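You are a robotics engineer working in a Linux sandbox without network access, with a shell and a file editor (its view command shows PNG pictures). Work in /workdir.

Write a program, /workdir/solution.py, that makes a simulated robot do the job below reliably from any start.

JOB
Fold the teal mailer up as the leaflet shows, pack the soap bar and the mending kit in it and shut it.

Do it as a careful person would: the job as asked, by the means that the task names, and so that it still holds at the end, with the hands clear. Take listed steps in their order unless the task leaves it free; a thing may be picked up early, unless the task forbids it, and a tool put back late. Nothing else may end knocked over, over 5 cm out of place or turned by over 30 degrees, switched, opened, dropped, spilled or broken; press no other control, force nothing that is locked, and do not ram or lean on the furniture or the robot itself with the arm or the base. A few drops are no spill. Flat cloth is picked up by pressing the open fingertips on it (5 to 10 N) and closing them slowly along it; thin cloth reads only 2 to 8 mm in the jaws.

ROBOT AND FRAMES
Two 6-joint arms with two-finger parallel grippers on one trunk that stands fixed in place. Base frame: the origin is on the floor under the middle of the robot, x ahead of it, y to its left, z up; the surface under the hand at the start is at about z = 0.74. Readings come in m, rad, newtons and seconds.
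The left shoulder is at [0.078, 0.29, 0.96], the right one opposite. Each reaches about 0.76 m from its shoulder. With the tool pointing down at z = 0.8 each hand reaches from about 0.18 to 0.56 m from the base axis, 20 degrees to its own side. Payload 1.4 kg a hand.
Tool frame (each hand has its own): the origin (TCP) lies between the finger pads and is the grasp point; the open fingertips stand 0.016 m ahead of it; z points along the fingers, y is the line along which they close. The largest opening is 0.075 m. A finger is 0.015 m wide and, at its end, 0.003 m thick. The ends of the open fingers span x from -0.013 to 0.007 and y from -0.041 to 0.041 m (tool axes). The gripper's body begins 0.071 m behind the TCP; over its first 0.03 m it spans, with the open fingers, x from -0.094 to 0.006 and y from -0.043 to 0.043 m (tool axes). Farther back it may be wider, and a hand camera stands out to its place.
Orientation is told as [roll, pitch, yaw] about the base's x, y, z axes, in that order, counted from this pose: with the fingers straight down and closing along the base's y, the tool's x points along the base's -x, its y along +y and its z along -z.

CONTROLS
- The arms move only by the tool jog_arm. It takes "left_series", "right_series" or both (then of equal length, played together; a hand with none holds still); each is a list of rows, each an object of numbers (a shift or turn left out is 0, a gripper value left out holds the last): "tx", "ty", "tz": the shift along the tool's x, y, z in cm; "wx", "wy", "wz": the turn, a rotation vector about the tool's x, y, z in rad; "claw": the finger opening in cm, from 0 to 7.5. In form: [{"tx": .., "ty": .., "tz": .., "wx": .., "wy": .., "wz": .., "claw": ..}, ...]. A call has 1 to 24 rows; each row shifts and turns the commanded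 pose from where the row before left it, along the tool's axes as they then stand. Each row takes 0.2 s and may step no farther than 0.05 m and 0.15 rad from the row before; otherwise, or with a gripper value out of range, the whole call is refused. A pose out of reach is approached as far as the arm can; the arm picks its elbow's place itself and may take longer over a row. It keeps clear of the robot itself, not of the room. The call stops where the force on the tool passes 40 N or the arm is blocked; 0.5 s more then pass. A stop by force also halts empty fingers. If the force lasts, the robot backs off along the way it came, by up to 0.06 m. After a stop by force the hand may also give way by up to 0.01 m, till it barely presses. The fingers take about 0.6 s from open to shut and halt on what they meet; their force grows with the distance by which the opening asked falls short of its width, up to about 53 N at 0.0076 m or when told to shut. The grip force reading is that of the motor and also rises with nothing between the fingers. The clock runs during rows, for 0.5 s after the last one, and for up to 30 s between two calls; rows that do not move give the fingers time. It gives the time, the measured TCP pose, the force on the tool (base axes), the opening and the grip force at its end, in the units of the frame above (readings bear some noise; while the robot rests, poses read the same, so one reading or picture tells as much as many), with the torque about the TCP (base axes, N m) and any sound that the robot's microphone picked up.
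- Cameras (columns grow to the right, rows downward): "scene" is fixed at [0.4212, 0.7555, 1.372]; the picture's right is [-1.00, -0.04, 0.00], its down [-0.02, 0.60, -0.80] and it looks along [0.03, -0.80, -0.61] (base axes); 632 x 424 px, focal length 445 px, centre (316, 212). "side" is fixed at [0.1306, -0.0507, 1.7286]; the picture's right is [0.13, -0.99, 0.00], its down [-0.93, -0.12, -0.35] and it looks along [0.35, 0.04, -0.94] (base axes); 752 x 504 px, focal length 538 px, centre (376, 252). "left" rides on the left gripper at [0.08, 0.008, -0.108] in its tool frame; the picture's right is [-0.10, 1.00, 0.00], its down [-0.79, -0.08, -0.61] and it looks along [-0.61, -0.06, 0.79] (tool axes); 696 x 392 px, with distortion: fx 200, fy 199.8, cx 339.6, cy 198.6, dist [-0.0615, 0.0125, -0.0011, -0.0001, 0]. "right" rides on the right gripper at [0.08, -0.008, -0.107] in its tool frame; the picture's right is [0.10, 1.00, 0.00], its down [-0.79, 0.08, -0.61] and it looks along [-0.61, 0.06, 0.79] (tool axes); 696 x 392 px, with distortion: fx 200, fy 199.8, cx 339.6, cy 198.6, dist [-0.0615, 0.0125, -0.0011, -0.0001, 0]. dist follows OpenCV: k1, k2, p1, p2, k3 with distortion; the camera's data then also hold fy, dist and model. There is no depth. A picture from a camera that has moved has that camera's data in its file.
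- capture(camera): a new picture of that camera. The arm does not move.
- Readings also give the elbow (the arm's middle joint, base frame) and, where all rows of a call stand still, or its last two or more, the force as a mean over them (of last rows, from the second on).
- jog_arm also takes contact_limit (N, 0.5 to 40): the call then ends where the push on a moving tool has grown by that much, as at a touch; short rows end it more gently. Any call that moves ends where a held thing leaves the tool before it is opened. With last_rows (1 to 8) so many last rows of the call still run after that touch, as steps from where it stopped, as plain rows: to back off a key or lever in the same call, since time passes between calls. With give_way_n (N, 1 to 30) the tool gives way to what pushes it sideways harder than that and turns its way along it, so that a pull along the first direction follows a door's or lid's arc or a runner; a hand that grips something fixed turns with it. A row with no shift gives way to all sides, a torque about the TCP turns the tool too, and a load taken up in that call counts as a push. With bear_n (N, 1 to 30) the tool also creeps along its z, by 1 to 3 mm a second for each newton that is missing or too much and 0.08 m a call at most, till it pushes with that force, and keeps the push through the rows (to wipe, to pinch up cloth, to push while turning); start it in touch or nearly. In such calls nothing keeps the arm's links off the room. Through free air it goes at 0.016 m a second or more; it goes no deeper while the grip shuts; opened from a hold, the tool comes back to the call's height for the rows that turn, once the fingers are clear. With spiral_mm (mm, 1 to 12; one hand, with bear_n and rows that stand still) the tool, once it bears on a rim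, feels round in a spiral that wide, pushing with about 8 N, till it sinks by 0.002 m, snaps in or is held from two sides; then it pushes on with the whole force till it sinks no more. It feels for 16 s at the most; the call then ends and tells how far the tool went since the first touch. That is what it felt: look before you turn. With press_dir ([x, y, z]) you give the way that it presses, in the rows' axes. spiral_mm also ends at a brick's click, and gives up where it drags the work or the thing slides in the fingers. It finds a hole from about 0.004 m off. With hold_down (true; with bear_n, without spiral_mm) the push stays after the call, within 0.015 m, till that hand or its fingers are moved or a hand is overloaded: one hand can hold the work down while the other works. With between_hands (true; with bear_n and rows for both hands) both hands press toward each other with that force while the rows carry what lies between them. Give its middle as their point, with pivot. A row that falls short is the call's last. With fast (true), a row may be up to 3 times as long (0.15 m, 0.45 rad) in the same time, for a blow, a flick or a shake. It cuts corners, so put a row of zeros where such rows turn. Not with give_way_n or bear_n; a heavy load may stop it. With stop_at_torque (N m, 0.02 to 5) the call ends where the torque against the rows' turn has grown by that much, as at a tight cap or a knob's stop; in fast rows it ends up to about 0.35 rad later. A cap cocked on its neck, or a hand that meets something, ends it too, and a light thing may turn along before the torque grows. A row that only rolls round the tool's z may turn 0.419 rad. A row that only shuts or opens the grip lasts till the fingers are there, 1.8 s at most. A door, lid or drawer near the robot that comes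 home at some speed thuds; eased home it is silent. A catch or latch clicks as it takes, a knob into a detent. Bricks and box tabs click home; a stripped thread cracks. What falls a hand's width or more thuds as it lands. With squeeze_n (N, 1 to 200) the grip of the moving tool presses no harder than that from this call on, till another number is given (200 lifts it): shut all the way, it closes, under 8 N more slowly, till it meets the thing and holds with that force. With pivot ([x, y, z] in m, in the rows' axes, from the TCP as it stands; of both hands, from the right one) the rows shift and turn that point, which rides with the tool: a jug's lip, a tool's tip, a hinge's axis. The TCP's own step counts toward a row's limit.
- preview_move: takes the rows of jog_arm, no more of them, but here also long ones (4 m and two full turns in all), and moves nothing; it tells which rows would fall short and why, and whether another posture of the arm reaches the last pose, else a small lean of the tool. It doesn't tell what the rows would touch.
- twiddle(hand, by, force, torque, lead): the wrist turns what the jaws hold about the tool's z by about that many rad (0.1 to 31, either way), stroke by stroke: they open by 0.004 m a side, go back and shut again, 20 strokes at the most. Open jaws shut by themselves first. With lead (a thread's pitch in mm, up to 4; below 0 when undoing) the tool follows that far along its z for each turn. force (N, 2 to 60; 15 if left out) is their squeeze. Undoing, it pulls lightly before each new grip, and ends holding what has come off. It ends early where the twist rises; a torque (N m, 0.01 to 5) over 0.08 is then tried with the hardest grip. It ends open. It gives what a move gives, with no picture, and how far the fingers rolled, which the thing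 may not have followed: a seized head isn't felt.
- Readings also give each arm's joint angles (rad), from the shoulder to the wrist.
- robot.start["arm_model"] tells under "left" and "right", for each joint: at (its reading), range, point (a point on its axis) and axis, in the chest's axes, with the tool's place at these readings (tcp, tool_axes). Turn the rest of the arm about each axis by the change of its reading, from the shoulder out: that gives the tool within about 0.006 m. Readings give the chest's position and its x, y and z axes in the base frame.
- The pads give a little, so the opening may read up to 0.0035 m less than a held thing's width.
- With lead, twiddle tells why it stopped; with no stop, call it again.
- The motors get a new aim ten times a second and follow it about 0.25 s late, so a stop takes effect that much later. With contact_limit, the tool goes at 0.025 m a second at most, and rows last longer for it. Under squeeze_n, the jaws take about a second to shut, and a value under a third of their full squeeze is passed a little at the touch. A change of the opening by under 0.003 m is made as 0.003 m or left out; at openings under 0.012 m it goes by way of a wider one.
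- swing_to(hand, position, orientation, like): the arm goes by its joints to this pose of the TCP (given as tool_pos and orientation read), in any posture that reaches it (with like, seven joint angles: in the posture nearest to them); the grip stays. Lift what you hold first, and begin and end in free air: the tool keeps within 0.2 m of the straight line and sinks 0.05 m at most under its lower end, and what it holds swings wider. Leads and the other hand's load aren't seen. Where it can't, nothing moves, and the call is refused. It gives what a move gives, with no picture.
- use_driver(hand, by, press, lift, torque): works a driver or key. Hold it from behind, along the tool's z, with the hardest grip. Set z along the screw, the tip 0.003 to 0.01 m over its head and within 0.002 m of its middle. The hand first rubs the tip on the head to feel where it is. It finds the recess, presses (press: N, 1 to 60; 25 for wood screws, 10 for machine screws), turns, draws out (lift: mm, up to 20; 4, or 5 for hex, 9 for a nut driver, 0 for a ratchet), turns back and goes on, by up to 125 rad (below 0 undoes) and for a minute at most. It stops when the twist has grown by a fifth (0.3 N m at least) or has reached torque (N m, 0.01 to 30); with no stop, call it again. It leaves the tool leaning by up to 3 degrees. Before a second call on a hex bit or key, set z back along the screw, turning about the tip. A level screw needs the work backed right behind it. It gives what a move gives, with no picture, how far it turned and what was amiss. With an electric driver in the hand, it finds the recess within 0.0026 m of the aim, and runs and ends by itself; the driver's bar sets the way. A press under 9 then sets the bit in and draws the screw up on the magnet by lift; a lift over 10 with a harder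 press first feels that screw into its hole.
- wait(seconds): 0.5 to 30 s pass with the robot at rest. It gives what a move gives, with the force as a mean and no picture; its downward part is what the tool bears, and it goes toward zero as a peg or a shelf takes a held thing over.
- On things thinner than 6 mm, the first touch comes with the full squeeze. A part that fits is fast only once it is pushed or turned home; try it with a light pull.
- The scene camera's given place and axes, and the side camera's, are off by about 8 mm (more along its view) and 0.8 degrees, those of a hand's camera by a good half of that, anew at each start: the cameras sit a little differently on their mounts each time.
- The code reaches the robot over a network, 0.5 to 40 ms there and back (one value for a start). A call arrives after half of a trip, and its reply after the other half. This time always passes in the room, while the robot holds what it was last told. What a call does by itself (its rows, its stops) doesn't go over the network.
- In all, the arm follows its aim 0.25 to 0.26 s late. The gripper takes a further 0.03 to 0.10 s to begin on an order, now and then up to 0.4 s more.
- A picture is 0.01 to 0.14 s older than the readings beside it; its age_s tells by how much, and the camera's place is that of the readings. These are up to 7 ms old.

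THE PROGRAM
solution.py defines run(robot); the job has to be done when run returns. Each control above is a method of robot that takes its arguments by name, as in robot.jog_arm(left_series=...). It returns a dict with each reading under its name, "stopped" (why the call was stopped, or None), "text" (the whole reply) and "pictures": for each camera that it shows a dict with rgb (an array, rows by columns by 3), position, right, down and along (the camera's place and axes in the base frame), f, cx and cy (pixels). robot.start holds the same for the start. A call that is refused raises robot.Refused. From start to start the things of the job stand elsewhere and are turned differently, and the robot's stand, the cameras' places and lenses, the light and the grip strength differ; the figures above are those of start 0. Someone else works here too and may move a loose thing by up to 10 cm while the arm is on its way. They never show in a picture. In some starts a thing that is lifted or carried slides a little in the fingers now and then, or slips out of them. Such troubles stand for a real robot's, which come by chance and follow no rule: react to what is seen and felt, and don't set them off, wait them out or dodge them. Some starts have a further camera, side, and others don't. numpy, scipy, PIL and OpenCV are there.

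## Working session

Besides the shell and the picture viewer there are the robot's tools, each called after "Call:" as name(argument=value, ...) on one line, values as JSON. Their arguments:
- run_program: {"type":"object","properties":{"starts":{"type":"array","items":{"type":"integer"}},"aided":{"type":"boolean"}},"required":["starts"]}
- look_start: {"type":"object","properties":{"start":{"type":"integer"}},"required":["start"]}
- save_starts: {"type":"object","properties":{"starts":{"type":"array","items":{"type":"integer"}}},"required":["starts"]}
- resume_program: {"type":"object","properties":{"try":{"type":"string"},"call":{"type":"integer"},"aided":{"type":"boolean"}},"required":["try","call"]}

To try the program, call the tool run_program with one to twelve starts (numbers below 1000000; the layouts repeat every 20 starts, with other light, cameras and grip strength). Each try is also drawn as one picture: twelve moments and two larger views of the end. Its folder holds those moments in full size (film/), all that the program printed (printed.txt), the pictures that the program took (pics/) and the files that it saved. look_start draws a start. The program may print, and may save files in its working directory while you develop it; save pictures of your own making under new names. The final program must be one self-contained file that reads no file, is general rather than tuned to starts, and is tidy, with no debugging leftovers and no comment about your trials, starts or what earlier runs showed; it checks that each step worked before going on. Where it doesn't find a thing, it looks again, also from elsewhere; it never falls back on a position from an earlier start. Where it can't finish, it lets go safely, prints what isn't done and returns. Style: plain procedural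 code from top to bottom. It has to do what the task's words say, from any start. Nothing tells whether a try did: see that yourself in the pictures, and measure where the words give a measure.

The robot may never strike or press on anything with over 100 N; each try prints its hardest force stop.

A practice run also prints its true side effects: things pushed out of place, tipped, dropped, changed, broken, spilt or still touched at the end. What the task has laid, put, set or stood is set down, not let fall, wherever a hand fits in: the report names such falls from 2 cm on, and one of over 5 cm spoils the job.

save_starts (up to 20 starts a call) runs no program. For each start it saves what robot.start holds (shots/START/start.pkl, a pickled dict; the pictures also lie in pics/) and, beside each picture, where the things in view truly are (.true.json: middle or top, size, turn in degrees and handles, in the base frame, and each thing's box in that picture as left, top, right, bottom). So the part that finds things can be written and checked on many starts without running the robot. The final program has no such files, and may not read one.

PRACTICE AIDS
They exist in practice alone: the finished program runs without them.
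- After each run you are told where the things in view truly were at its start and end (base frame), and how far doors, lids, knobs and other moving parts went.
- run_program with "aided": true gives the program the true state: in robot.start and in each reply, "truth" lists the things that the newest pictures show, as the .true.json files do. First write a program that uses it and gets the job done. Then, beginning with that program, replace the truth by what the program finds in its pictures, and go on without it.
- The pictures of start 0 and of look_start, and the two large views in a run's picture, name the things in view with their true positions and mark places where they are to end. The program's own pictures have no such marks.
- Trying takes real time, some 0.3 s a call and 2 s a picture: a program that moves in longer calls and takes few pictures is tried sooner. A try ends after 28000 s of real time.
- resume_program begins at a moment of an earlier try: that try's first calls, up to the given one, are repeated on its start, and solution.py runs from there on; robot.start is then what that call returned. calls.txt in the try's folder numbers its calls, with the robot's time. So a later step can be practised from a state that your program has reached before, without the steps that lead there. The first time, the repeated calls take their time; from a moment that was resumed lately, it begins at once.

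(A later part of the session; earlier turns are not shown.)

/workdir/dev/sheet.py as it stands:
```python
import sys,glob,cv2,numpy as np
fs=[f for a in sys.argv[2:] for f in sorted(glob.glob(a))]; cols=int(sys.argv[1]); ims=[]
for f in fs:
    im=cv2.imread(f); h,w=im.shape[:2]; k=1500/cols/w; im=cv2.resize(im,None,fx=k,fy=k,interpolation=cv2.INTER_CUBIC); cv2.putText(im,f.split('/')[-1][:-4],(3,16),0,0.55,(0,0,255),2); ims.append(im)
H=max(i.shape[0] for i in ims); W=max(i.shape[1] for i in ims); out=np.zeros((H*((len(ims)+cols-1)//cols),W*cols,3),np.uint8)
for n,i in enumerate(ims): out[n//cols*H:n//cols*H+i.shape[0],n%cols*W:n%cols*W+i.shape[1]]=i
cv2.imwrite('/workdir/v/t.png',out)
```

```bash
cd /workdir/dev; cat p/d_steps.py | sed -n 401,740p; cat p/e_job.py
```

```text
        move({s: on_flap(s, 90, 157, 8, None, 50, 1.5, 3)}, speed=20, turn=0.3)
    latch_side(s)
    expect({**dict(zip((("outer", s), ("top", s), ("inner", s)), LOCKED)), "front": 87, "back": 87})
    move({s: pose((-15, s * 160, 125), sideways(s), 50)}, rest=1)
    glance(s)
    if side_done(s):
        press_wall_top(s)
    if S.clicks >= 2:
        S.locked, S.clicks = S.locked | {s}, 0
    move({s: beside(s)._replace(opening=50)})
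    release_floor(-s)


# ---------------------------------------------------------------- the soap and the kit

HAND_HULL = vec((102, -22, -103), (102, 22, -103), (102, -22, -135), (102, 22, -135),
                (-94, -43, -71), (-94, 43, -71), (-94, -43, -101), (-94, 43, -101))
PITCH = 22  # pitched so far toward the robot, the hand stays clear of the open lid


def find_item(name):
    """An item's x, y and yaw in the base frame, roughly."""
    def best(views, *others):
        return min([spot_item(view, name) for view in views] + list(others), key=lambda found: found[0])

    error, place = best(S.views)
    if error > 0.07:
        error, place = best([take(camera) for camera in S.fixed_cameras], (error, place))
    for x, y in ((330, 300), (430, 380), (400, 200)):
        if error < 0.15:
            break
        move({s: square_to_robot(x, s * y, 190, upright(s, 5, 10)) for s in SIDES}, rest=1)
        error, place = best([take(s) for s in SIDES])
        move({s: ready(s) for s in SIDES})
    if error > 0.15:
        raise Trouble(f"the {name} is not to be seen")
    S.items[name] = place
    return place


def over_item(s, grip, height, claw=75):
    """The hand over an item's middle, its jaws across the item. A grip is x, y, yaw and pitch."""
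    return square_to_robot(*grip[:2], height, rz(grip[2]) @ upright(s, 0, grip[3]), claw)


def choose_grip(s, place):
    """The way to face an item that keeps the hand off the robot and strains the arm least."""
    def strain(grip):
        low = over_item(s, grip, 5)
        hull = to_base(HAND_HULL @ low.axes.T + low.place)
        joints, miss = joints_for(s, *over_item(s, grip, 60)[:2], S.arms[s].aim)
        return 20 * ((hull[:, 0] < 185) & (hull[:, 2] < 890)).any() + miss + abs(joints[5]) + (PITCH - grip[3]) / 10

    return min((vec(*place[:2], (place[2] + turn + 180) % 360 - 180, pitch) for turn in (0, 180) for pitch in (PITCH, 0, -15)), key=strain)


def holding(s, name):
    return abs(opening(s) - ITEMS[name][1]) < 5


def carry(s, name, path, speed=120, rest=0):
    move({s: path}, speed=speed, rest=rest)
    if not holding(s, name):
        raise Trouble(f"the {name} is not in the fingers")


def near_robot(place):
    return place[0] < 270


def cramped(place):
    """Whether an item lies too near the robot or the box for the open jaws."""
    return near_robot(place) or abs(from_base(vec(*place[:2], 0))[1]) < 172


def slide_out(s, name, place):
    """With the fingertips on it, slide an item out into the open. Gives its new place."""
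    way = 90 * unit(np.r_[parking(place)[:2] - place[:2], 0])
    start, end = (from_base(vec(*place[:2], TABLE_Z + ITEMS[name][2]) + t * way) for t in (0, 1))
    axes = rz(-S.belief[2]) @ (upright(s, 0, -25) if near_robot(place) else upright(s, 25, PITCH))
    bear_down(s, start, axes, 4)
    move({s: pose(end, axes, 0, down(4) + 2 * unit(end - start))}, speed=60)
    lift_off(s)
    return place + way


def pick_up(name):
    """Hover over an item till a look confirms its place, then take it. Gives the hand and its grip."""
    place = find_item(name)
    s = LEFT if from_base(vec(*place[:2], 0))[1] > 0 else RIGHT
    for look in range(9):
        grip, near = choose_grip(s, place), cramped(place)
        move({s: over_item(s, grip, 110 if near or look == 0 else 60)}, rest=1)
        error, place = spot_item(take(s), name)
        if error > 0.15:
            raise Trouble(f"the {name} is no longer where it was")
        settled = look > 0 and error < 0.06 and np.linalg.norm(place[:2] - grip[:2]) < 8
        grip[:3] = *place[:2], grip[2] + (place[2] - grip[2] + 90) % 180 - 90
        if settled and not near:
            break
        if settled:
            place = slide_out(s, name, place)
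    else:
        raise Trouble(f"the {name} does not lie as it can be taken")
    move({s: [over_item(s, grip, 35), over_item(s, grip, 5)]}, speed=60)
    S.held = s, name, grip
    move({s: over_item(s, grip, 5, 0)}, rest=3, squeeze_n=30)
    carry(s, name, over_item(s, grip, 20, 0), 60)
    return s, grip


def put_down(s, name, goal):
    move({s: [goal, goal._replace(wrench=np.r_[down(2), 0, 0, 0])]}, speed=40)
    move({s: goal._replace(opening=ITEMS[name][1] + 8)}, rest=2, squeeze_n=200)
    S.held = None
    move({s: shifted(aim(s), 0, 0, 30)}, speed=80)


def parking(place):
    """Where an item lies out of the way: x, y and yaw."""
    return vec(np.clip(place[0], 390, 480), np.sign(place[1]) * np.clip(abs(place[1]), 345, 400), 0)


def park(s, name, grip, height=20):
    spot = np.r_[parking(vec(grip[0], s * abs(grip[1]))), grip[3]]
    carry(s, name, [over_item(s, grip + t * (spot - grip), height, 0) for t in (0.33, 0.67, 1)] + [over_item(s, spot, 20, 0)], 100)
    put_down(s, name, over_item(s, spot, 5, 0))
    move({s: over_item(s, spot, 110)})
    S.items[name] = spot[:3]


def in_the_way(name):
    """Whether an item lies where the blank and the hands need room, and can be moved aside."""
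    if name not in S.items:
        return True
    place, (length, width, _) = S.items[name], ITEMS[name]
    blank = to_base(np.vstack([panel_points(S.folds), *panel_corners(S.folds)]))
    return (abs(place[1]) - abs(length * sind(place[2]) / 2) - abs(width * cosd(place[2]) / 2) < 285
            and np.linalg.norm(blank[:, :2] - parking(place)[:2], axis=1).min() > 60)


def make_room(name):
    find_item(name)
    if in_the_way(name):
        s, grip = pick_up(name)
        park(s, name, grip)


def check_grip(s, name, grip):
    """Grip an item afresh if it has slid down to the table. Gives how far the fingers are ahead of its middle."""
    view, tips = take(s), fingertips(s)
    carried, lying = spot_item(view, name, tips[2] - 3), spot_item(view, name)
    if lying[0] < carried[0]:
        move({s: [over_item(s, grip, 5, claw) for claw in (0, 0, ITEMS[name][1] + 8)]}, speed=40, rest=3)
        move({s: over_item(s, grip, 5, 0)}, rest=3)
    error, place = min(carried, lying, key=lambda found: found[0])
    return np.clip(tips[0] - from_base(vec(*place[:2], 0))[0], -25, 12) if error < 0.1 else 0


def in_box(s, half, height=CARD + 4, claw=0):
    """The hand over the middle of the left (half +1) or right (-1) half of the floor."""
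    return pose((7, half * 32, height), upright(s, 0, PITCH), claw)


def carry_in(s, name, grip, half):
    """Carry an item low to the side of the box, and over the wall. Gives the pose that sets it down."""
    stop = vec(S.belief[0] - 10, S.belief[1] + s * 200, S.belief[2], PITCH)
    carry(s, name, [over_item(s, grip + t * (stop - grip), 20, 0) for t in (0.33, 0.67, 1)], rest=1)
    glance(-s)
    goal = shifted(in_box(s, half), check_grip(s, name, stop), 0, 0)
    carry(s, name, [over_item(s, stop, 105, 0), shifted(goal, -5, 0, 98), shifted(goal, 0, 0, 80), shifted(goal, 0, 0, 30)], 110)
    if fingertips(s)[2] > 50:
        raise Trouble(f"the {name} does not go into the box")
    return goal


def gather(s, name):
    """Slide an item that has fallen into the box off the walls and take it up. Gives the pose that sets it down."""
    move({s: shifted(in_box(s, s, 110), -7, 0, 0)}, rest=1)
    seen = spot_in_box(take(s), name)
    if seen is not None:
        half = np.clip(seen[1], -60, 60) / 32
        move({s: [in_box(s, half, 85), in_box(s, half, 14), in_box(s, s, 14), in_box(s, s, 85)]}, speed=40)
    move({s: in_box(s, s, 85, 72)}, rest=2)
    glance(-s, slack=10)
    move({s: in_box(s, s, claw=72)}, speed=40)
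    move({s: in_box(s, s)}, rest=3, squeeze_n=30)
    move({s: in_box(s, s, 20)}, speed=40, rest=2)
    return in_box(s, s)


def pack(name):
    """Set an item down on its own half of the mailer's floor."""
    fallen = [place[1] for place in (spot_in_box(view, name) for view in S.views) if place is not None]
    if fallen:
        s = half = -next(iter(S.packed.values()), RIGHT if sum(fallen) > 0 else LEFT)
        goal = gather(s, name)
    else:
        s, grip = pick_up(name)
        if grip[3] != PITCH:
            return park(s, name, grip)
        half = -s if s in S.packed.values() else s
        goal = carry_in(s, name, grip, half)
    put_down(s, name, goal)
    move({s: shifted(aim(s), -20, 0, 70)}, rest=1)
    if spot_in_box(take(s), name) is not None:
        S.packed[name] = half
    move({s: shifted(aim(s), -10, s * 120, 30)})


# ---------------------------------------------------------------- the lid

LID_HINGE = vec(54, 0, 64.5)


def lid_axes(angle):
    """The directions along a panel that leans forward by an angle, and out of its inner face."""
    return vec(-sind(angle), 0, cosd(angle)), vec(-cosd(angle), 0, -sind(angle))


def lid_lean():
    return fold("back") + fold("lid") - 90


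def hold_item(s):
    axes = leaning(s, 25, 45, -90)
    move({s: pose((-30, s * 130, 125), axes)})
    bear_down(s, (-12, s * 30, 22), axes, 18)


def release_item(s):
    lift_off(s, 80)
    move({s: pose((-30, s * 140, 130), leaning(s, 25, 45, -70))})


def start_wing(s, lid):
    """Take a wing by its faces and turn it in: a push on the flat wing would only bend the lid forward."""
    def on_edge(angle, claw, back=0):
        up, hinge, axes = lid_axes(lid)[0], LID_HINGE + (0, s * 77, 0), ry(-lid) @ sideways(s, 40)
        return turned(pose(hinge + 66 * up + (0, s * 28, 0) - back * axes[:, 2], axes, claw), hinge, rot(up * np.radians(s * angle)))

    wing = fold(("wing", s))
    move({s: [shifted(on_edge(wing, 60, 70), -40, 0, 0), on_edge(wing, 60, 55), on_edge(wing, 60)]})
    move({s: on_edge(wing, 0)}, rest=3)
    if opening(s) < 1:
        raise Trouble("the wing is not in the fingers")
    move({s: [on_edge(angle, 0) for angle in np.linspace(wing, 100, 6)]}, turn=0.4, rest=1)
    move({s: [on_edge(75, 0), on_edge(53, 0)]}, turn=0.4)
    move({s: on_edge(53, 30)}, rest=2)
    move({s: on_edge(53, 30, 60)})
    expect({("wing", s): 49})


def fold_wing(s):
    """Sweep a wing in and pinch it flat on the lid, so that it springs back to square."""
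    def on_wing(angle, give, claw=62, effort=1.0, radius=36, gap=3):
        """The near fingertip on the wing, with the lid giving way by some degrees."""
        (up, inward), outward = lid_axes(lid + give), vec(0, s, 0)
        along, ahead = cosd(angle) * outward + sind(angle) * inward, cosd(angle) * inward - sind(angle) * outward
        force = effort * np.clip(3 * (angle - 49), 0, moment(angle, 95)) / radius
        return pose(LID_HINGE + 57 * up + 77 * outward + radius * along - gap * ahead,
                    ry(-max(lid + give, -12)) @ sideways(s, 70), claw, max(force, 0) * ahead, (0, -s * claw / 2, 16))

    hold_item(-s)
    glance(s)
    lid = lid_lean()
    if fold(("wing", s)) < 44:
        start_wing(s, max(lid, -10))
    behind = on_wing(25, 0)
    move({s: [shifted(behind, -30, s * 70, 10), shifted(behind, 0, s * 40, 0), behind]})
    move({s: [on_wing(*step) for step in ((50, 1), (70, 5), (90, 4), (105, 3, 56), (120, 3, 48), (135, 3, 40))]}, speed=50, turn=0.3)
    flat = on_wing(172, 3, 6, 0, 34, 0)
    move({s: flat._replace(opening=28)}, speed=30)
    move({s: flat._replace(opening=0)}, rest=3)
    move({s: [on_wing(145, 3, 39, 0.4), on_wing(130, 3, 47, 0.4), on_wing(110, 3, 54, 0.2), on_wing(80, 3, 58, 0)]}, speed=30)
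    move({s: [shifted(aim(s), 0, s * 70, 10), pose((-20, s * 185, 140), upright(s, 25, 15))]})
    release_item(-s)
    expect({("wing", s): 92, "lid": lid + 92 - fold("back")})


def fold_tuck():
    """Take the tuck flap by its side edge and twist it forward."""
    def on_tuck(lid, tuck, claw=0, force=0, back=0):
        axes = ry(-max(lid + tuck, 0)) @ sideways(RIGHT, 55)
        point = LID_HINGE + 105 * lid_axes(lid)[0] + 28 * lid_axes(lid + tuck)[0] + (0, -40, 0)
        return pose(point - back * axes[:, 2], axes, claw, (force, 0, 0))

    hold_item(LEFT)
    glance(RIGHT)
    lid, tuck = lid_lean(), fold("tuck")
    move({RIGHT: [shifted(on_tuck(lid, tuck, 50, back=75), -30, -40, 0), on_tuck(lid, tuck, 50, back=60), on_tuck(lid, tuck, 50)]})
    move({RIGHT: on_tuck(lid, tuck)}, rest=3)
    if opening(RIGHT) < 1:
        raise Trouble("the tuck flap is not in the fingers")
    move({RIGHT: [on_tuck(-8, a, force=1 + a / 40) for a in (20, 45, 70, 86) if a > tuck]}, turn=0.4, rest=2)
    move({RIGHT: [on_tuck(-5, 70, force=1), on_tuck(0, 45)]}, turn=0.4)
    move({RIGHT: on_tuck(0, 45, 30)}, rest=2)
    move({RIGHT: [on_tuck(0, 45, 30, back=70), pose((-20, -170, 200), leaning(RIGHT, 35, 60, -45), 30)]})
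    release_item(LEFT)
    expect({"tuck": 38, "lid": 0})


def shut_lid():
    """With one finger on the lid and one on the tuck flap, steer the flap in behind the front wall."""
    def at_corner(lid, tuck, effort=1):
        (up, inward), (along, under), pitch = lid_axes(lid), lid_axes(lid + tuck), max(lid - 36, 20)
        radius = np.clip((43 * cosd(lid - pitch) - 2.5 + 2.5 * cosd(tuck)) / sind(tuck), 30, 39)
        on_tuck = np.clip(4.6 * (tuck - 40), 0, moment(tuck, 145)) / radius
        on_lid = max(0, moment(lid, 154) - on_tuck * (radius + 105 * cosd(tuck))) / 72
        return pose(LID_HINGE + 105 * up + radius * along - 2.5 * under + (0, -15, 0), ry(-pitch) @ sideways(RIGHT, 20), 43,
                    effort * (on_tuck * under + on_lid * inward), (0, 21.5, 16))

    def on_lid(lid, force, claw=70, pitch=-5, radius=70):
        up, inward = lid_axes(lid)
        return pose(LID_HINGE + radius * up - 2.5 * inward + (0, -15, 0), ry(-pitch) @ sideways(RIGHT, 20), claw,
                    force * inward, (0, -claw / 2, 16))

    move({LEFT: pose((-20, 140, 130), leaning(LEFT, 30, 90, 45), 60)})
    bear_down(LEFT, (-8, 84, 69), leaning(LEFT, 35, 90, 90), 19, 60, (6, 0, 16))
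    glance(RIGHT)
    behind = at_corner(min(lid_lean() - 8, -10), 30, 0)
    move({RIGHT: [shifted(behind, -110, -130, 20), shifted(behind, -60, 0, 50), shifted(behind, 0, 0, 40), behind]})
    move({RIGHT: [at_corner(*step) for step in ((0, 36), (10, 42), (20, 46), (35, 50), (45, 54))]}, speed=50)
    steer(RIGHT, [at_corner(*step) for step in ((50, 60), (52, 72), (53, 86), (53, 100), (53, 112), (53, 120), (54, 121),
                                                (57, 118, 0.9), (60, 115, 0.8), (63, 112, 0.75), (65, 110, 0.75), (65, 110, 0.75))])
    steer(RIGHT, [on_lid(66, 3, 46, 15, 65), on_lid(68, 3.5, 56, 3, 65), on_lid(72, 4, radius=66)])
    move({RIGHT: [on_lid(78, 5), on_lid(84, 6), on_lid(90, 8)]}, speed=30, rest=2)
    S.lid_down = fingertips(RIGHT)[2] < 71
    move({RIGHT: [on_lid(90, 0), shifted(on_lid(90, 0), 0, 0, 50)]}, speed=30)
    move({RIGHT: shifted(aim(RIGHT), 0, -110, 15)})
    lift_off(LEFT, 55)
    move({LEFT: pose((-20, 150, 135), leaning(LEFT, 30, 90, 45), 60)})
    expect({"lid": 91, "tuck": 88})


# ---------------------------------------------------------------- the job

def back_off():
    """Set down what is carried, open the hands and draw them out along their fingers, then up and aside."""
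    if S.held and holding(*S.held[:2]):
        s, name, grip = S.held
        here = vec(*to_base(fingertips(s))[:2], S.belief[2], grip[3])
        with suppress(Trouble):
            carry(s, name, over_item(s, here, 105, 0), 60)
            park(s, name, here, 105)
    S.held = None
    for s in SIDES:
        with suppress(Trouble):
            move({s: shifted(aim(s), 0, 0, 0)}, squeeze_n=200)
            if opening(s) > 1:
                move({s: aim(s)._replace(opening=min(opening(s) + 18, 75))}, rest=2)
    for s in sorted(SIDES, key=lambda s: -fingertips(s)[2]):
        with suppress(Trouble):
            for _ in range(5):
                if fingertips(s)[2] < 105 and abs(fingertips(s)[1]) < 165:
                    move({s: shifted(aim(s), *(-28 * aim(s).axes[:, 2]))}, speed=80)
        with suppress(Trouble):
            move({s: shifted(aim(s), 0, 0, max(125 - fingertips(s)[2], 0))})
            move({s: shifted(aim(s), 0, s * max(170 - s * fingertips(s)[1], 0), 0)})


def recover():
    """Get clear of the mailer and measure it anew, from higher up if need be."""
    for height in (135, 175, 215):
        back_off()
        with suppress(Trouble):
            return survey(10, True, height) if S.flat_x else None
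    raise Trouble("the mailer is not to be seen")


def ears_begun():
    return any(fold((wall + " ear", s)) > 45 for wall in WALL.values() for s in SIDES)


def front_begun():
    return fold("front") > 13 and fold("back") > 45


def wing_done(s):
    return fold(("wing", s)) > 84 or lid_lean() > 25


def list_steps():
    """What is to be done, in order: its name, how, how it is told to be done, and at which x the mailer stands."""
    steps = [("finding the blank", calibrate, lambda: S.flat_x, None)]
    for name in ITEMS:
        steps.append((f"making room by the {name}", partial(make_room, name), lambda name=name: len(S.locked) == 2 or not in_the_way(name), None))
    steps += [("curling the side flaps", curl_flaps, lambda: front_begun() or min(map(curl, SIDES)) > 9, S.flat_x),
              ("starting the back wall", start_back_wall, lambda: front_begun() or fold("back") > 32, S.flat_x),
              ("raising the back wall", raise_back_wall, lambda: front_begun() or fold("back") > 68, S.flat_x),
              ("starting the front wall", start_front_wall, front_begun, WALL_X),
              ("raising the front wall", raise_front_wall, lambda: ears_begun() or fold("front") > 72, WALL_X)]
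    for s, side in HAND.items():
        steps += [(f"turning the {side} ears in", partial(turn_ears, s), lambda s=s: not open_ears(s), WALL_X),
                  (f"pulling the walls up by the {side} ears", partial(pull_walls, s), partial(walls_upright, s), WALL_X),
                  (f"locking the {side} side", partial(lock_side, s), lambda s=s: s in S.locked, WALL_X)]
    for name in ITEMS:
        steps.append((f"packing the {name}", partial(pack, name), lambda name=name: name in S.packed, LID_X))
    for s, side in HAND.items():
        steps.append((f"folding the {side} wing", partial(fold_wing, s), partial(wing_done, s), LID_X))
    return steps + [("folding the tuck flap", fold_tuck, lambda: fold("tuck") > 25 or lid_lean() > 25, LID_X),
                    ("shutting the lid", shut_lid, lambda: S.lid_down and lid_lean() > 84, LID_X)]


def steps_left():
    return [(what, action, x) for what, action, done, x in list_steps() if not done()]


def attempt(what, action, slack=4):
    try:
        action()
        survey(slack)
    except Trouble as why:
        print(f"Trouble with {what}: {why}.")
        recover()


def run(robot):
    begin(robot)
    tries, drags = Counter(), 0
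    try:
        while steps_left():
            what, action, x = steps_left()[0]
            if tries[what] == 5 or drags == 9:
                raise Trouble(f"{what} does not succeed")
            if x and not in_place(x, drags, tries[what]):
                drags += 1
                attempt("sliding the mailer", partial(drag, x), 10)
            else:
                tries[what], drags = tries[what] + 1, 0
                attempt(what, action)
        print("The mailer is folded, packed and shut.")
    except Trouble as why:
        back_off()
        print(f"Stopped: {why}. Not done: {', '.join(what for what, _, _ in steps_left())}.")
```

```bash
cd /workdir/dev; cat p/b_see.py p/c_track.py
```

```text
# ---------------------------------------------------------------- seeing the mailer

def make_view(picture, s=None):
    """A picture without distortion and with its colours sorted; s names a hand's camera."""
    rgb, f, centre = picture["rgb"], picture["f"], vec(picture["cx"], picture["cy"])
    if "dist" in picture:
        lens = vec((f, 0, centre[0]), (0, picture["fy"], centre[1]), (0, 0, 1))
        rgb = cv2.remap(rgb, *cv2.initUndistortRectifyMap(lens, vec(*picture["dist"]), None, lens * [1, f / picture["fy"], 1],
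                                                          rgb.shape[1::-1], cv2.CV_32FC1), cv2.INTER_CUBIC)
    red, green, blue = cv2.split(cv2.GaussianBlur(rgb.astype(np.float32), (0, 0), 0.6))
    tint, warmth = (green - red) / (green + red + 20), (red - blue) / (red + blue + 10)
    teal, wood = tint > 0.1, (warmth > 0.1) & (red > 80)
    wood_colour = np.median(rgb[wood], 0) if wood.any() else vec(200, 165, 120)
    bare = (red > 0.42 * wood_colour[0]) & (warmth > 0.55 * (wood_colour[0] - wood_colour[2]) / (wood_colour[0] + wood_colour[2]))
    unknown = cv2.morphologyEx((~teal & ~bare).astype(np.uint8), cv2.MORPH_OPEN, np.ones((7, 7)))
    hidden = cv2.dilate(unknown, np.ones((5, 5))) > 0
    axes = rot(rotvec_of(np.stack([picture["right"], picture["down"], picture["along"]], 1)))
    return SimpleNamespace(
        side=s, rgb=rgb, f=f, centre=centre, wood=wood_colour, excess=green - red, tint=tint, hidden=hidden,
        evidence=(1.0 * teal - (bare & ~teal)).astype(np.float32), given=(vec(*picture["position"]) * 1000, axes),
        joints=read_joints(s) if s else None)


def take(camera):
    """A new view from the hand on a side, or from a fixed camera given by its name."""
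    name = HAND.get(camera, camera)
    return make_view(call("capture", camera=name)["pictures"][name], camera if camera in SIDES else None)


def camera_pose(view, belief):
    if not view.side:
        return from_base(view.given[0], belief), rz(-belief[2]) @ view.given[1]
    place, axes = tool_pose(view.side, view.joints, belief)
    errors, (offset, turn) = belief[ARM_PART[view.side]], S.arms[view.side].mount
    return place + axes @ (offset + errors[12:15]), axes @ rot(np.radians(errors[9:12])) @ turn


def project(view, camera, points):
    local = (points - camera[0]) @ camera[1]
    return view.f * local[..., :2] / np.maximum(local[..., 2:], 5) + view.centre


def sample(image, pixels, outside=0):
    return map_coordinates(image, [pixels[..., 1], pixels[..., 0]], order=int(image.dtype != bool), cval=outside)


def cast(frames, origin, rays):
    """For each ray: how far off it meets the mailer, on which panel, and whether it is teal there."""
    depth, owner, teal = np.full(len(rays), 1e4), np.full(len(rays), -1), np.zeros(len(rays), bool)
    for k, (planes, axes, shift) in enumerate(zip(PLANES, *frames)):
        normals = planes[:, :3] @ axes.T
        rate = normals @ rays.T + 1e-9
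        reach = (planes[:, 3] - normals @ (origin - shift))[:, None] / rate
        entries = np.where(rate < 0, reach, -1e4)
        entry = entries.max(0)
        hit = (entry > 0) & (entry < depth) & (entry < np.where(rate > 0, reach, 1e4).min(0))
        depth[hit], owner[hit], teal[hit] = entry[hit], k, planes[entries[:, hit].argmax(0), 4]
    return depth, owner, teal


def expected_edges(view, camera, frames):
    """Rim points where teal should end in a view: places, panels, pixels and outward normals."""
    panel = RIMS[:, 6].astype(int)
    points = np.einsum("nij,nj->ni", frames[0][panel], RIMS[:, :3]) + frames[1][panel]
    pixels = project(view, camera, points)
    keep = ~sample(view.hidden, pixels, True) & ((points - camera[0]) @ camera[1][:, 2] > 20)
    points, panel, pixels = points[keep], panel[keep], pixels[keep]
    along = np.einsum("nij,nj->ni", frames[0][panel], RIMS[keep, 3:6])
    normals = unit(project(view, camera, points + along) - pixels) @ vec((0, 1), (-1, 0))
    beside = (np.vstack([pixels - 0.5 * normals, pixels + 0.5 * normals]) - view.centre) / view.f
    rays = unit(np.c_[beside, np.ones(len(beside))]) @ camera[1].T
    depth, owner, teal = (a.reshape(2, -1) for a in cast(frames, camera[0], rays))
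    own = owner == panel
    clear = own | (depth > np.linalg.norm(points - camera[0], axis=1) - 4)
    keep = own.any(0) & clear.all(0) & (teal[0] != teal[1])
    return points[keep], panel[keep], pixels[keep], (normals * np.where(teal[0], 1, -1)[:, None])[keep]


def match_edges(view, pixels, normals, radius):
    """How far along its normal each expected edge is found, and how plain it is there (0 to 1)."""
    steps = np.arange(-radius - 2, radius + 2.1, 0.5)
    lines = pixels[:, None] + steps[:, None] * normals[:, None]
    excess, tint = sample(view.excess, lines), sample(view.tint, lines)
    drop = excess[:, :-4] - excess[:, 4:]
    left, here, right = drop[:, 1:-3], drop[:, 2:-2], drop[:, 3:-1]
    plain = np.clip(here / (0.5 * abs(excess[:, :-8]) + 10), 0, 1)
    plain *= (here >= left) & (here >= right) & (np.maximum(tint[:, :-8], tint[:, 2:-6]) > 0.1)
    plain *= ~sample(view.hidden, lines[:, 4:-4], True)
    best = np.arange(len(pixels)), (plain * np.exp(-0.5 * (steps[4:-4] / radius) ** 2)).argmax(1)
    between = (left - right)[best] / np.minimum((left - 2 * here + right)[best], -1e-3)
    return steps[4:-4][best[1]] + np.clip(between, -1, 1) / 4, plain[best]


def camera_gradient(view, belief):
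    """How a camera's place and axes (in degrees) change with each entry of the belief."""
    place, axes = camera_pose(view, belief)
    gradient = np.zeros((6, len(belief)))
    for i in np.r_[0:3, ARM_PART[view.side]]:
        p, a = camera_pose(view, belief + 0.1 * np.eye(len(belief))[i])
        gradient[:, i] = np.r_[p - place, np.degrees(rotvec(a @ axes.T))] / 0.1
    return gradient


def fitted_cameras(fit):
    poses = [camera_pose(view, fit.belief) for view in fit.views]
    return [(place + w[:3], rot(np.radians(w[3:])) @ axes) for (place, axes), w in zip(poses, fit.wobbles)]


def refine(fit, radii, ignored=()):
    """Draw the belief and the folds to the edges in the views, searching ever more narrowly."""
    n, m = len(fit.belief), len(PANELS)
    weights = np.zeros((n + m + fit.wobbles.size,) * 2)
    weights[:n, :n] = np.linalg.inv(fit.prior_doubt)
    weights[n:, n:] = np.diag(np.r_[fit.fold_doubt, ([0.5] * 3 + [0.15] * 3) * len(fit.views)] ** -2.0)
    used = ~MOVED_BY[:, list(ignored)].any(1)
    for radius in radii:
        frames = panel_frames(fit.folds)
        hinges = np.einsum("nij,nj->ni", frames[0], [p.hinge for p in PANELS]) + frames[1]
        hinge_axes = np.einsum("nij,nj->ni", frames[0], [p.axis for p in PANELS])
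        rows, misses, strengths, panels = [], [], [], []
        for k, (view, camera) in enumerate(zip(fit.views, fitted_cameras(fit))):
            points, panel, pixels, normals = (a[used[e[1]]] for e in [expected_edges(view, camera, frames)] for a in e)
            miss, plain = match_edges(view, pixels, normals, radius)
            local = (points - camera[0]) @ camera[1]
            slope = np.c_[normals, -(normals * local[:, :2]).sum(1) / local[:, 2]] * view.f / local[:, 2:] @ camera[1].T
            by_camera = -np.c_[slope, np.radians(np.cross(points - camera[0], slope))]
            by_fold = np.radians((np.cross(hinge_axes, points[:, None] - hinges) * slope[:, None]).sum(2))
            row = np.zeros((len(points), len(weights)))
            row[:, :n], row[:, n + 1:n + m] = by_camera @ fit.gradients[k], (by_fold * MOVED_BY[panel])[:, 1:]
            row[:, n + m + 6 * k:][:, :6] = by_camera
            rows.append(row), misses.append(miss), strengths.append(plain), panels.append(panel)
        rows, misses, strengths, panels = map(np.concatenate, (rows, misses, strengths, panels))
        pull = weights @ np.r_[fit.prior - fit.belief, fit.prior_folds - fit.folds, -fit.wobbles.ravel()]
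        step = np.zeros(len(weights))
        for scale in np.array([0.8, 0.5, 0.35, 0.3]) * max(radius, 2.5):
            trust = (strengths > 0.3) * strengths / (1 + ((misses - rows @ step) / scale) ** 2) ** 2 / max(2, radius / 2) ** 2
            information = weights + rows.T * trust @ rows
            step = np.linalg.solve(information, pull + rows.T @ (trust * misses))
        fit.belief, fit.folds = fit.belief + step[:n], fit.folds + step[n:n + m]
        fit.wobbles = fit.wobbles + step[n + m:].reshape(-1, 6)
    agrees = (strengths > 0.3) & (abs(misses - rows @ step) < 1.5)
    fit.doubt = np.linalg.inv(information)[:n, :n]
    fit.expected, fit.found = np.bincount(panels, minlength=m), np.bincount(panels[agrees], minlength=m)


def outline_score(view, camera, folds):
    """Teal pixels less bare ones within the outline that the mailer would have."""
    mask = np.zeros(view.evidence.shape, np.uint8)
    for corners in panel_corners(folds):
        cv2.fillConvexPoly(mask, (project(view, camera, corners) * 8).astype(np.int32), 1, shift=3)
    return cv2.mean(view.evidence, mask)[0] * cv2.countNonZero(mask)


def edge_score(view, camera, folds):
    miss, plain = match_edges(view, *expected_edges(view, camera, panel_frames(folds))[2:], 2.5)
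    return (np.minimum(2 * plain, 1) / (1 + (miss / 2.5) ** 4) - 0.45).sum()


def side_creases(s):
    return [INDEX[name, s] for name in ("outer", "top", "inner")]


def choices(k):
    """The creases that are tried together with crease k, and the angles at which they may rest."""
    for creases in map(side_creases, SIDES):
        if k in creases:
            rolled = itertools.product(range(0, 61, 6), range(10, 131, 10))
            return creases, [(outer, curl / 2 + 5, curl / 2 - 5) for outer, curl in rolled] + [(0, 0, 0), LOCKED]
    return [k], np.arange(*PANELS[k].range, 4.0)[:, None]


def scan(fit, k):
    """Try a crease at all its angles and keep the one that explains the views best."""
    views, (creases, angles) = list(zip(fit.views, fitted_cameras(fit))), choices(k)
    trials = np.tile(fit.folds, (len(angles) + 1, 1))
    trials[1:, creases] = angles
    scores = vec(*(sum(outline_score(*view, folds) for view in views) for folds in trials)) / 25
    likely = np.union1d(np.argsort(-scores)[:40], [0])
    likely = likely[scores[likely] > scores.max() - 15]
    scores = scores[likely] + [sum(edge_score(*view, trials[i]) for view in views) for i in likely]
    scores -= 4 * np.minimum(abs(trials[likely] - fit.prior_folds)[:, creases].sum(1) / 30, 1)
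    fit.folds = trials[likely[scores.argmax()]]


def rescan(fit, loose):
    for _ in range(2 if loose else 0):
        for k in sorted({choices(k)[0][0] for k in loose}):
            scan(fit, k)
        fit.prior_folds[loose] = fit.folds[loose]
        refine(fit, (5, 3))
    refine(fit, (4, 2.5, 2))


def fit_views(views, start, slack, loose):
    """Fit the model to hand views. slack is how far the mailer may have slid; loose names the
    creases that may have changed much."""
    fit = SimpleNamespace(
        views=views, wobbles=np.zeros((len(views), 6)), gradients=[camera_gradient(view, start) for view in views],
        prior=start, belief=start.copy(), prior_folds=S.folds.copy(), folds=S.folds.copy(),
        fold_doubt=vec(*(2 if p.name[0] == "top" else 6 for p in PANELS)),
        prior_doubt=S.doubt + np.diag(np.r_[slack, slack, slack / 2, ARM_DRIFT, ARM_DRIFT] ** 2))
    spread = max(np.sqrt(np.diag(g @ fit.prior_doubt @ g.T))[:3].max() for g in fit.gradients)
    loose = [INDEX[name] for name in loose]
    refine(fit, [r for r in (32, 24, 16, 11, 7) if r < 2.5 * spread] + [7, 4], loose)
    rescan(fit, loose)
    return fit


def search_mailer(views, centre, reach):
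    """The x, y and yaw near a guess at which the mailer best covers the teal in the views."""
    points = panel_points(S.folds)
    cameras = [camera_pose(view, np.r_[0, 0, 0, S.belief[3:]]) for view in views]

    def best_places(centre, span, counts):
        images = [cv2.GaussianBlur(view.evidence, (0, 0), 1 + span[0] / counts[0] / 3) for view in views]
        xs, ys, yaws = (c + np.linspace(-r, r, n) for c, r, n in zip(centre, span, counts))
        shifts = vec(*itertools.product(xs, ys, [0]))
        scores = vec(*(sum(sample(image, project(view, camera, (points @ rz(yaw).T)[None] + shifts[:, None])).mean(1)
                           for view, camera, image in zip(views, cameras, images)) for yaw in yaws))
        return [np.r_[shifts[scores[i].argmax(), :2], yaws[i]] for i in np.argsort(-scores.max(1))]

    def covered(place):
        return sum(outline_score(view, camera_pose(view, np.r_[place, S.belief[3:]]), S.folds) / max((view.evidence > 0).sum(), 2000)
                   for view in views)

    rough = best_places(centre, reach, [2 * int(r / step) + 1 for r, step in zip(reach, (16, 16, 7))])[:10]
    return max((best_places(place, (15, 15, 4), (7, 7, 5))[0] for place in rough), key=covered)


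def find_fingertip(view, guess):
    """The pixel at the end of a dark open finger, or None if it does not stand out."""
    x, y = int(guess[0]) - 20, int(guess[1]) - 14
    patch = cv2.resize(view.rgb[y:y + 48, x:x + 40].astype(np.float32), None, fx=4, fy=4)
    level = patch.max(2) + 1.5 * np.ptp(patch, axis=2)
    _, labels, boxes, _ = cv2.connectedComponentsWithStats((level < np.percentile(level[120:], 20) + 55).astype(np.uint8))
    finger = np.bincount(labels[-1], minlength=2)[1:].argmax() + 1
    top = boxes[finger, cv2.CC_STAT_TOP]
    across = np.flatnonzero(labels[min(top + 8, 150)] == finger)
    if 2 <= top <= 120 and 10 < len(across) < 35:
        return vec(x + (across.mean() + 0.5) / 4 - 0.5, y + top / 4 - 0.5)
    return None


def mount_camera(s, views):
    """Correct the place of a hand's camera by where it shows the open fingertips."""
    offset, turn = S.arms[s].mount
    tips = vec(*((5.3, k * (opening(s) / 2 + 2.4), 16) for k in SIDES))
    found = [[p for p in (find_fingertip(view, guess) for view in views) if p is not None]
             for guess in project(views[0], (offset, turn), tips)]
    if not all(found):
        raise Trouble(f"the {HAND[s]} camera does not show its fingertips")
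    pixels = vec(*(np.median(f, 0) for f in found))
    S.arms[s].mount = least_squares(lambda p: (project(views[0], (p, turn), tips) - pixels).ravel(), offset).x, turn


# ---------------------------------------------------------------- seeing the soap and the kit

ITEMS = {"soap bar": vec(85, 50, 19), "mending kit": vec(78, 48, 18)}
BEARINGS = vec(*((cosd(a), sind(a)) for a in range(0, 360, 10)))


def item_mask(view, name):
    """The pixels that are yellower (soap) or redder (kit) than the table."""
    red, green, blue = cv2.split(cv2.GaussianBlur(view.rgb.astype(np.float32), (0, 0), 0.7) / view.wood + 0.02)
    if name == "soap bar":
        mask = (blue < 0.8 * green) & (green > 0.8 * red) & (green < 1.2 * red) & (red > 0.25)
    else:
        mask = (green < 0.76 * red) & (red > 0.22)
    return cv2.morphologyEx(mask.astype(np.uint8), cv2.MORPH_CLOSE, np.ones((3, 3)))


def spot_item(view, name, floor=0):
    """How badly an item lying flat fits a view at best, and its x, y and yaw there (base frame)."""
    size = ITEMS[name]
    camera = camera_pose(view, np.r_[0, 0, 0, S.belief[3:]])
    corners = vec(*itertools.product((-0.5, 0.5), (-0.5, 0.5), (0, 1))) * size
    best = (np.inf, None)
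    for contour in cv2.findContours(item_mask(view, name), cv2.RETR_EXTERNAL, cv2.CHAIN_APPROX_NONE)[0]:
        hull = cv2.convexHull(contour)[:, 0]
        ray = camera[1] @ np.r_[(contour[:, 0].mean(0) - view.centre) / view.f, 1]
        if cv2.contourArea(hull) < 120 or ray[2] > -0.2:
            continue
        start = camera[0] + ray * (floor + size[2] / 2 - camera[0][2]) / ray[2]
        extent = (hull @ BEARINGS.T).max(0)

        def misfit(p):
            points = corners @ rz(p[2]).T + vec(p[0], p[1], floor)
            return (project(view, camera, points) @ BEARINGS.T).max(0) - extent

        for yaw in (0, 60, 120):
            result = least_squares(misfit, [*start[:2], yaw], max_nfev=15)
            error = np.sqrt(np.mean(result.fun ** 2) / cv2.contourArea(hull))
            if error < best[0] and 150 < result.x[0] < 650 and abs(result.x[1]) < 620:
                best = (error, result.x)
    return best


def spot_in_box(view, name):
    """Where an item's colour is seen through the open top of the box, or None."""
    camera = camera_pose(view, S.belief)
    rim = project(view, camera, np.c_[rectangle(-50, 50, -78, 78), [64] * 4])
    inside = cv2.fillConvexPoly(np.zeros(view.hidden.shape, np.uint8), rim.astype(np.int32), 1)
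    pixels = np.argwhere(item_mask(view, name) & inside)[:, ::-1]
    if len(pixels) < 120:
        return None
    ray = camera[1] @ np.r_[(pixels.mean(0) - view.centre) / view.f, 1]
    return camera[0] + ray * (CARD + ITEMS[name][2] - camera[0][2]) / ray[2]


# ---------------------------------------------------------------- keeping track

def begin(robot):
    S.robot, S.reply, S.clicks = robot, robot.start, 0
    S.arms = {s: read_arm(robot.start, s) for s in SIDES}
    S.belief, S.doubt = np.zeros(37), np.diag(np.r_[0, 0, 0, ARM_DOUBT, ARM_DOUBT] ** 2)
    S.folds, S.loose = np.zeros(len(PANELS)), set()
    S.fixed_cameras = [name for name in robot.start["pictures"] if name not in HAND.values()]
    S.flat_x, S.items, S.packed, S.held, S.locked, S.views, S.lid_down = None, {}, {}, None, set(), [], False
    for s, arm in S.arms.items():
        arm.aim = arm.sent = read_joints(s)
        arm.opening, arm.wrench, arm.lag, arm.adrift = 75, np.zeros(6), np.zeros(6), True
        place, axes = read_tool(s, robot.start)
        camera = make_view(robot.start["pictures"][HAND[s]], s).given
        arm.mount = (camera[0] - place) @ axes, axes.T @ camera[1]


def expect(angles):
    """Note the angles that creases should have now. The next look measures them afresh."""
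    for name, angle in angles.items():
        S.folds[INDEX[name]] = angle
        S.loose.add(name)


def agreement(fit):
    return fit.found.sum() / max(fit.expected.sum(), 60)


def accept(fit):
    S.belief, S.doubt, S.folds, S.loose = fit.belief, fit.doubt, fit.folds, set()
    S.locked = set(filter(side_done, S.locked))
    for s in filter(side_done, SIDES):  # teal on teal: the pictures tell little of what a standing side holds
        S.folds[side_creases(s) + [INDEX["front ear", s], INDEX["back ear", s]]] = *LOCKED, 90, 90
        if s not in S.locked:
            S.loose.add(("outer", s))  # it may spring open at any time


def review(fit):
    """Measure every crease afresh that is still free to move."""
    held = [k for s in S.locked for k in side_creases(s) + [INDEX["front ear", s], INDEX["back ear", s]]]
    rescan(fit, [k for k in range(1, len(PANELS)) if k not in held])


def locate(views, centre, reach, *fits):
    """Search for the mailer, and let the hands' views confirm it."""
    fixed, fits = [take(name) for name in S.fixed_cameras], list(fits)
    for chosen in (fixed, fixed + views, views):
        fits.append(fit_views(views, np.r_[search_mailer(chosen, centre, reach), S.belief[3:]], 14, S.loose))
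        if agreement(fits[-1]) > 0.7:
            return fits[-1]
    fits = sorted(fits, key=agreement)[-2:]
    if S.folds.any():
        for fit in fits:
            review(fit)
    best = max(fits, key=agreement)
    if agreement(best) < 0.45:
        raise Trouble("the mailer is not to be seen")
    return best


def survey(slack=4, thorough=False, height=135):
    """Draw both hands back to where they see the whole mailer, and measure it."""
    move({s: ready(s, height) for s in SIDES}, rest=1)
    for s in SIDES:
        if S.arms[s].adrift:
            realign(s)
    S.views = [take(s) for s in SIDES]
    fit = fit_views(S.views, S.belief, slack, S.loose)
    if agreement(fit) < 0.65:
        fit = locate(S.views, S.belief[:3], (130, 130, 35), fit)
    if thorough and S.folds.any():
        review(fit)
    accept(fit)
    for name in ITEMS.keys() - S.packed.keys():
        error, place = min((spot_item(view, name) for view in S.views), key=lambda found: found[0])
        if error < 0.07:
            S.items[name] = place


def glance(*sides, slack=1.5):
    """Measure the mailer from where these hands are, just before they touch it."""
    fit = fit_views([take(s) for s in sides], S.belief, slack, S.loose)
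    if agreement(fit) > 0.45:
        accept(fit)
    elif fit.expected.sum() > 120:
        raise Trouble("the mailer is not as it was")


def square_to_robot(x, y, z, axes, claw=75):
    """A pose given by the base frame's x, y and axes and the height over the table."""
    return pose(from_base(vec(x, y, TABLE_Z + z)), rz(-S.belief[2]) @ axes, claw)


def ready(s, height=135):
    x, y = np.clip(S.belief[:2], (340, -100), (440, 100))
    return square_to_robot(x - 35, y + s * 170, height, upright(s, 20, 10))


def find_mailer():
    """Find the flat blank; where the hands' cameras do not show it, look from elsewhere."""
    for y in (None, 0, 80, -80):
        if y is not None:
            move({s: square_to_robot(330, y + s * 170, 200, upright(s, 15, 20)) for s in SIDES}, rest=1)
        with suppress(Trouble):
            return accept(locate([take(s) for s in SIDES], (390, 0, 0), (210, 290, 180)))
    raise Trouble("the mailer is not to be seen")


def calibrate():
    """Learn how arms and cameras differ from their readings, by viewing the blank from many sides."""
    find_mailer()
    x, y = np.clip(S.belief[:2], (350, -60), (410, 60))
    pairs = []
    for ahead, aside, tilt, spin in ((-40, 190, -10, 20), (40, 150, 20, -70), (-10, 125, 30, 0), (20, 170, 0, 50)):
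        move({s: square_to_robot(x + ahead, y + s * aside, 95, upright(s, tilt) @ rz(-s * spin)) for s in SIDES}, rest=2)
        pairs.append([take(s) for s in SIDES])
    for s, views in zip(SIDES, zip(*pairs)):
        mount_camera(s, views)
    S.doubt = np.diag(np.r_[10, 10, 3, ARM_DOUBT, ARM_DOUBT] ** 2)
    for views in pairs:
        fit = fit_views(views, S.belief, 0.5, ())
        if agreement(fit) < 0.6:
            raise Trouble("the views of the blank do not agree")
        accept(fit)
    S.flat_x = np.clip(S.belief[0] - 20, 372, 392)
```

```bash
cd /workdir/dev; python sheet.py 7 '../runs/106_start22/snap*'; cat droptest.py; cat stub.py
```

```text
import wrap, main as M
from main import *
def setup(drops):
    """drops: name -> list of v at which the item is let go on its way over the wall; 'slide': sinks to the table in the fingers"""
    carry0=M.carry
    def carry(s,name,path,speed=120,rest=0):
        if rest==1 and drops.get(name) and drops[name][0]=='slide':
            drops[name].pop(0); p=path[0]
            M.move({s:shifted(p,0,0,-3)}); M.move({s:shifted(p,0,0,-3)._replace(opening=56)},rest=2); M.move({s:shifted(p,0,0,-3)},rest=3); wrap.log('SLIDE',name)
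        elif speed==110 and drops.get(name):
            v=drops[name].pop(0); a,b=path[:2]; va,vb=(s*(p.place+p.axes@TIP)[1] for p in path[:2]); t=(va-v)/(va-vb)
            mid=a._replace(place=a.place+t*(b.place-a.place)); M.move({s:[a,mid]},speed=speed); M.move({s:mid._replace(opening=56)},rest=1); wrap.log('DROP',name,v)
            path=[mid]
        return carry0(s,name,path,speed,rest)
    M.carry=carry
import sys; sys.path.insert(0,'/workdir/dev')
from wrap import dev
def run(robot): dev(robot)
```

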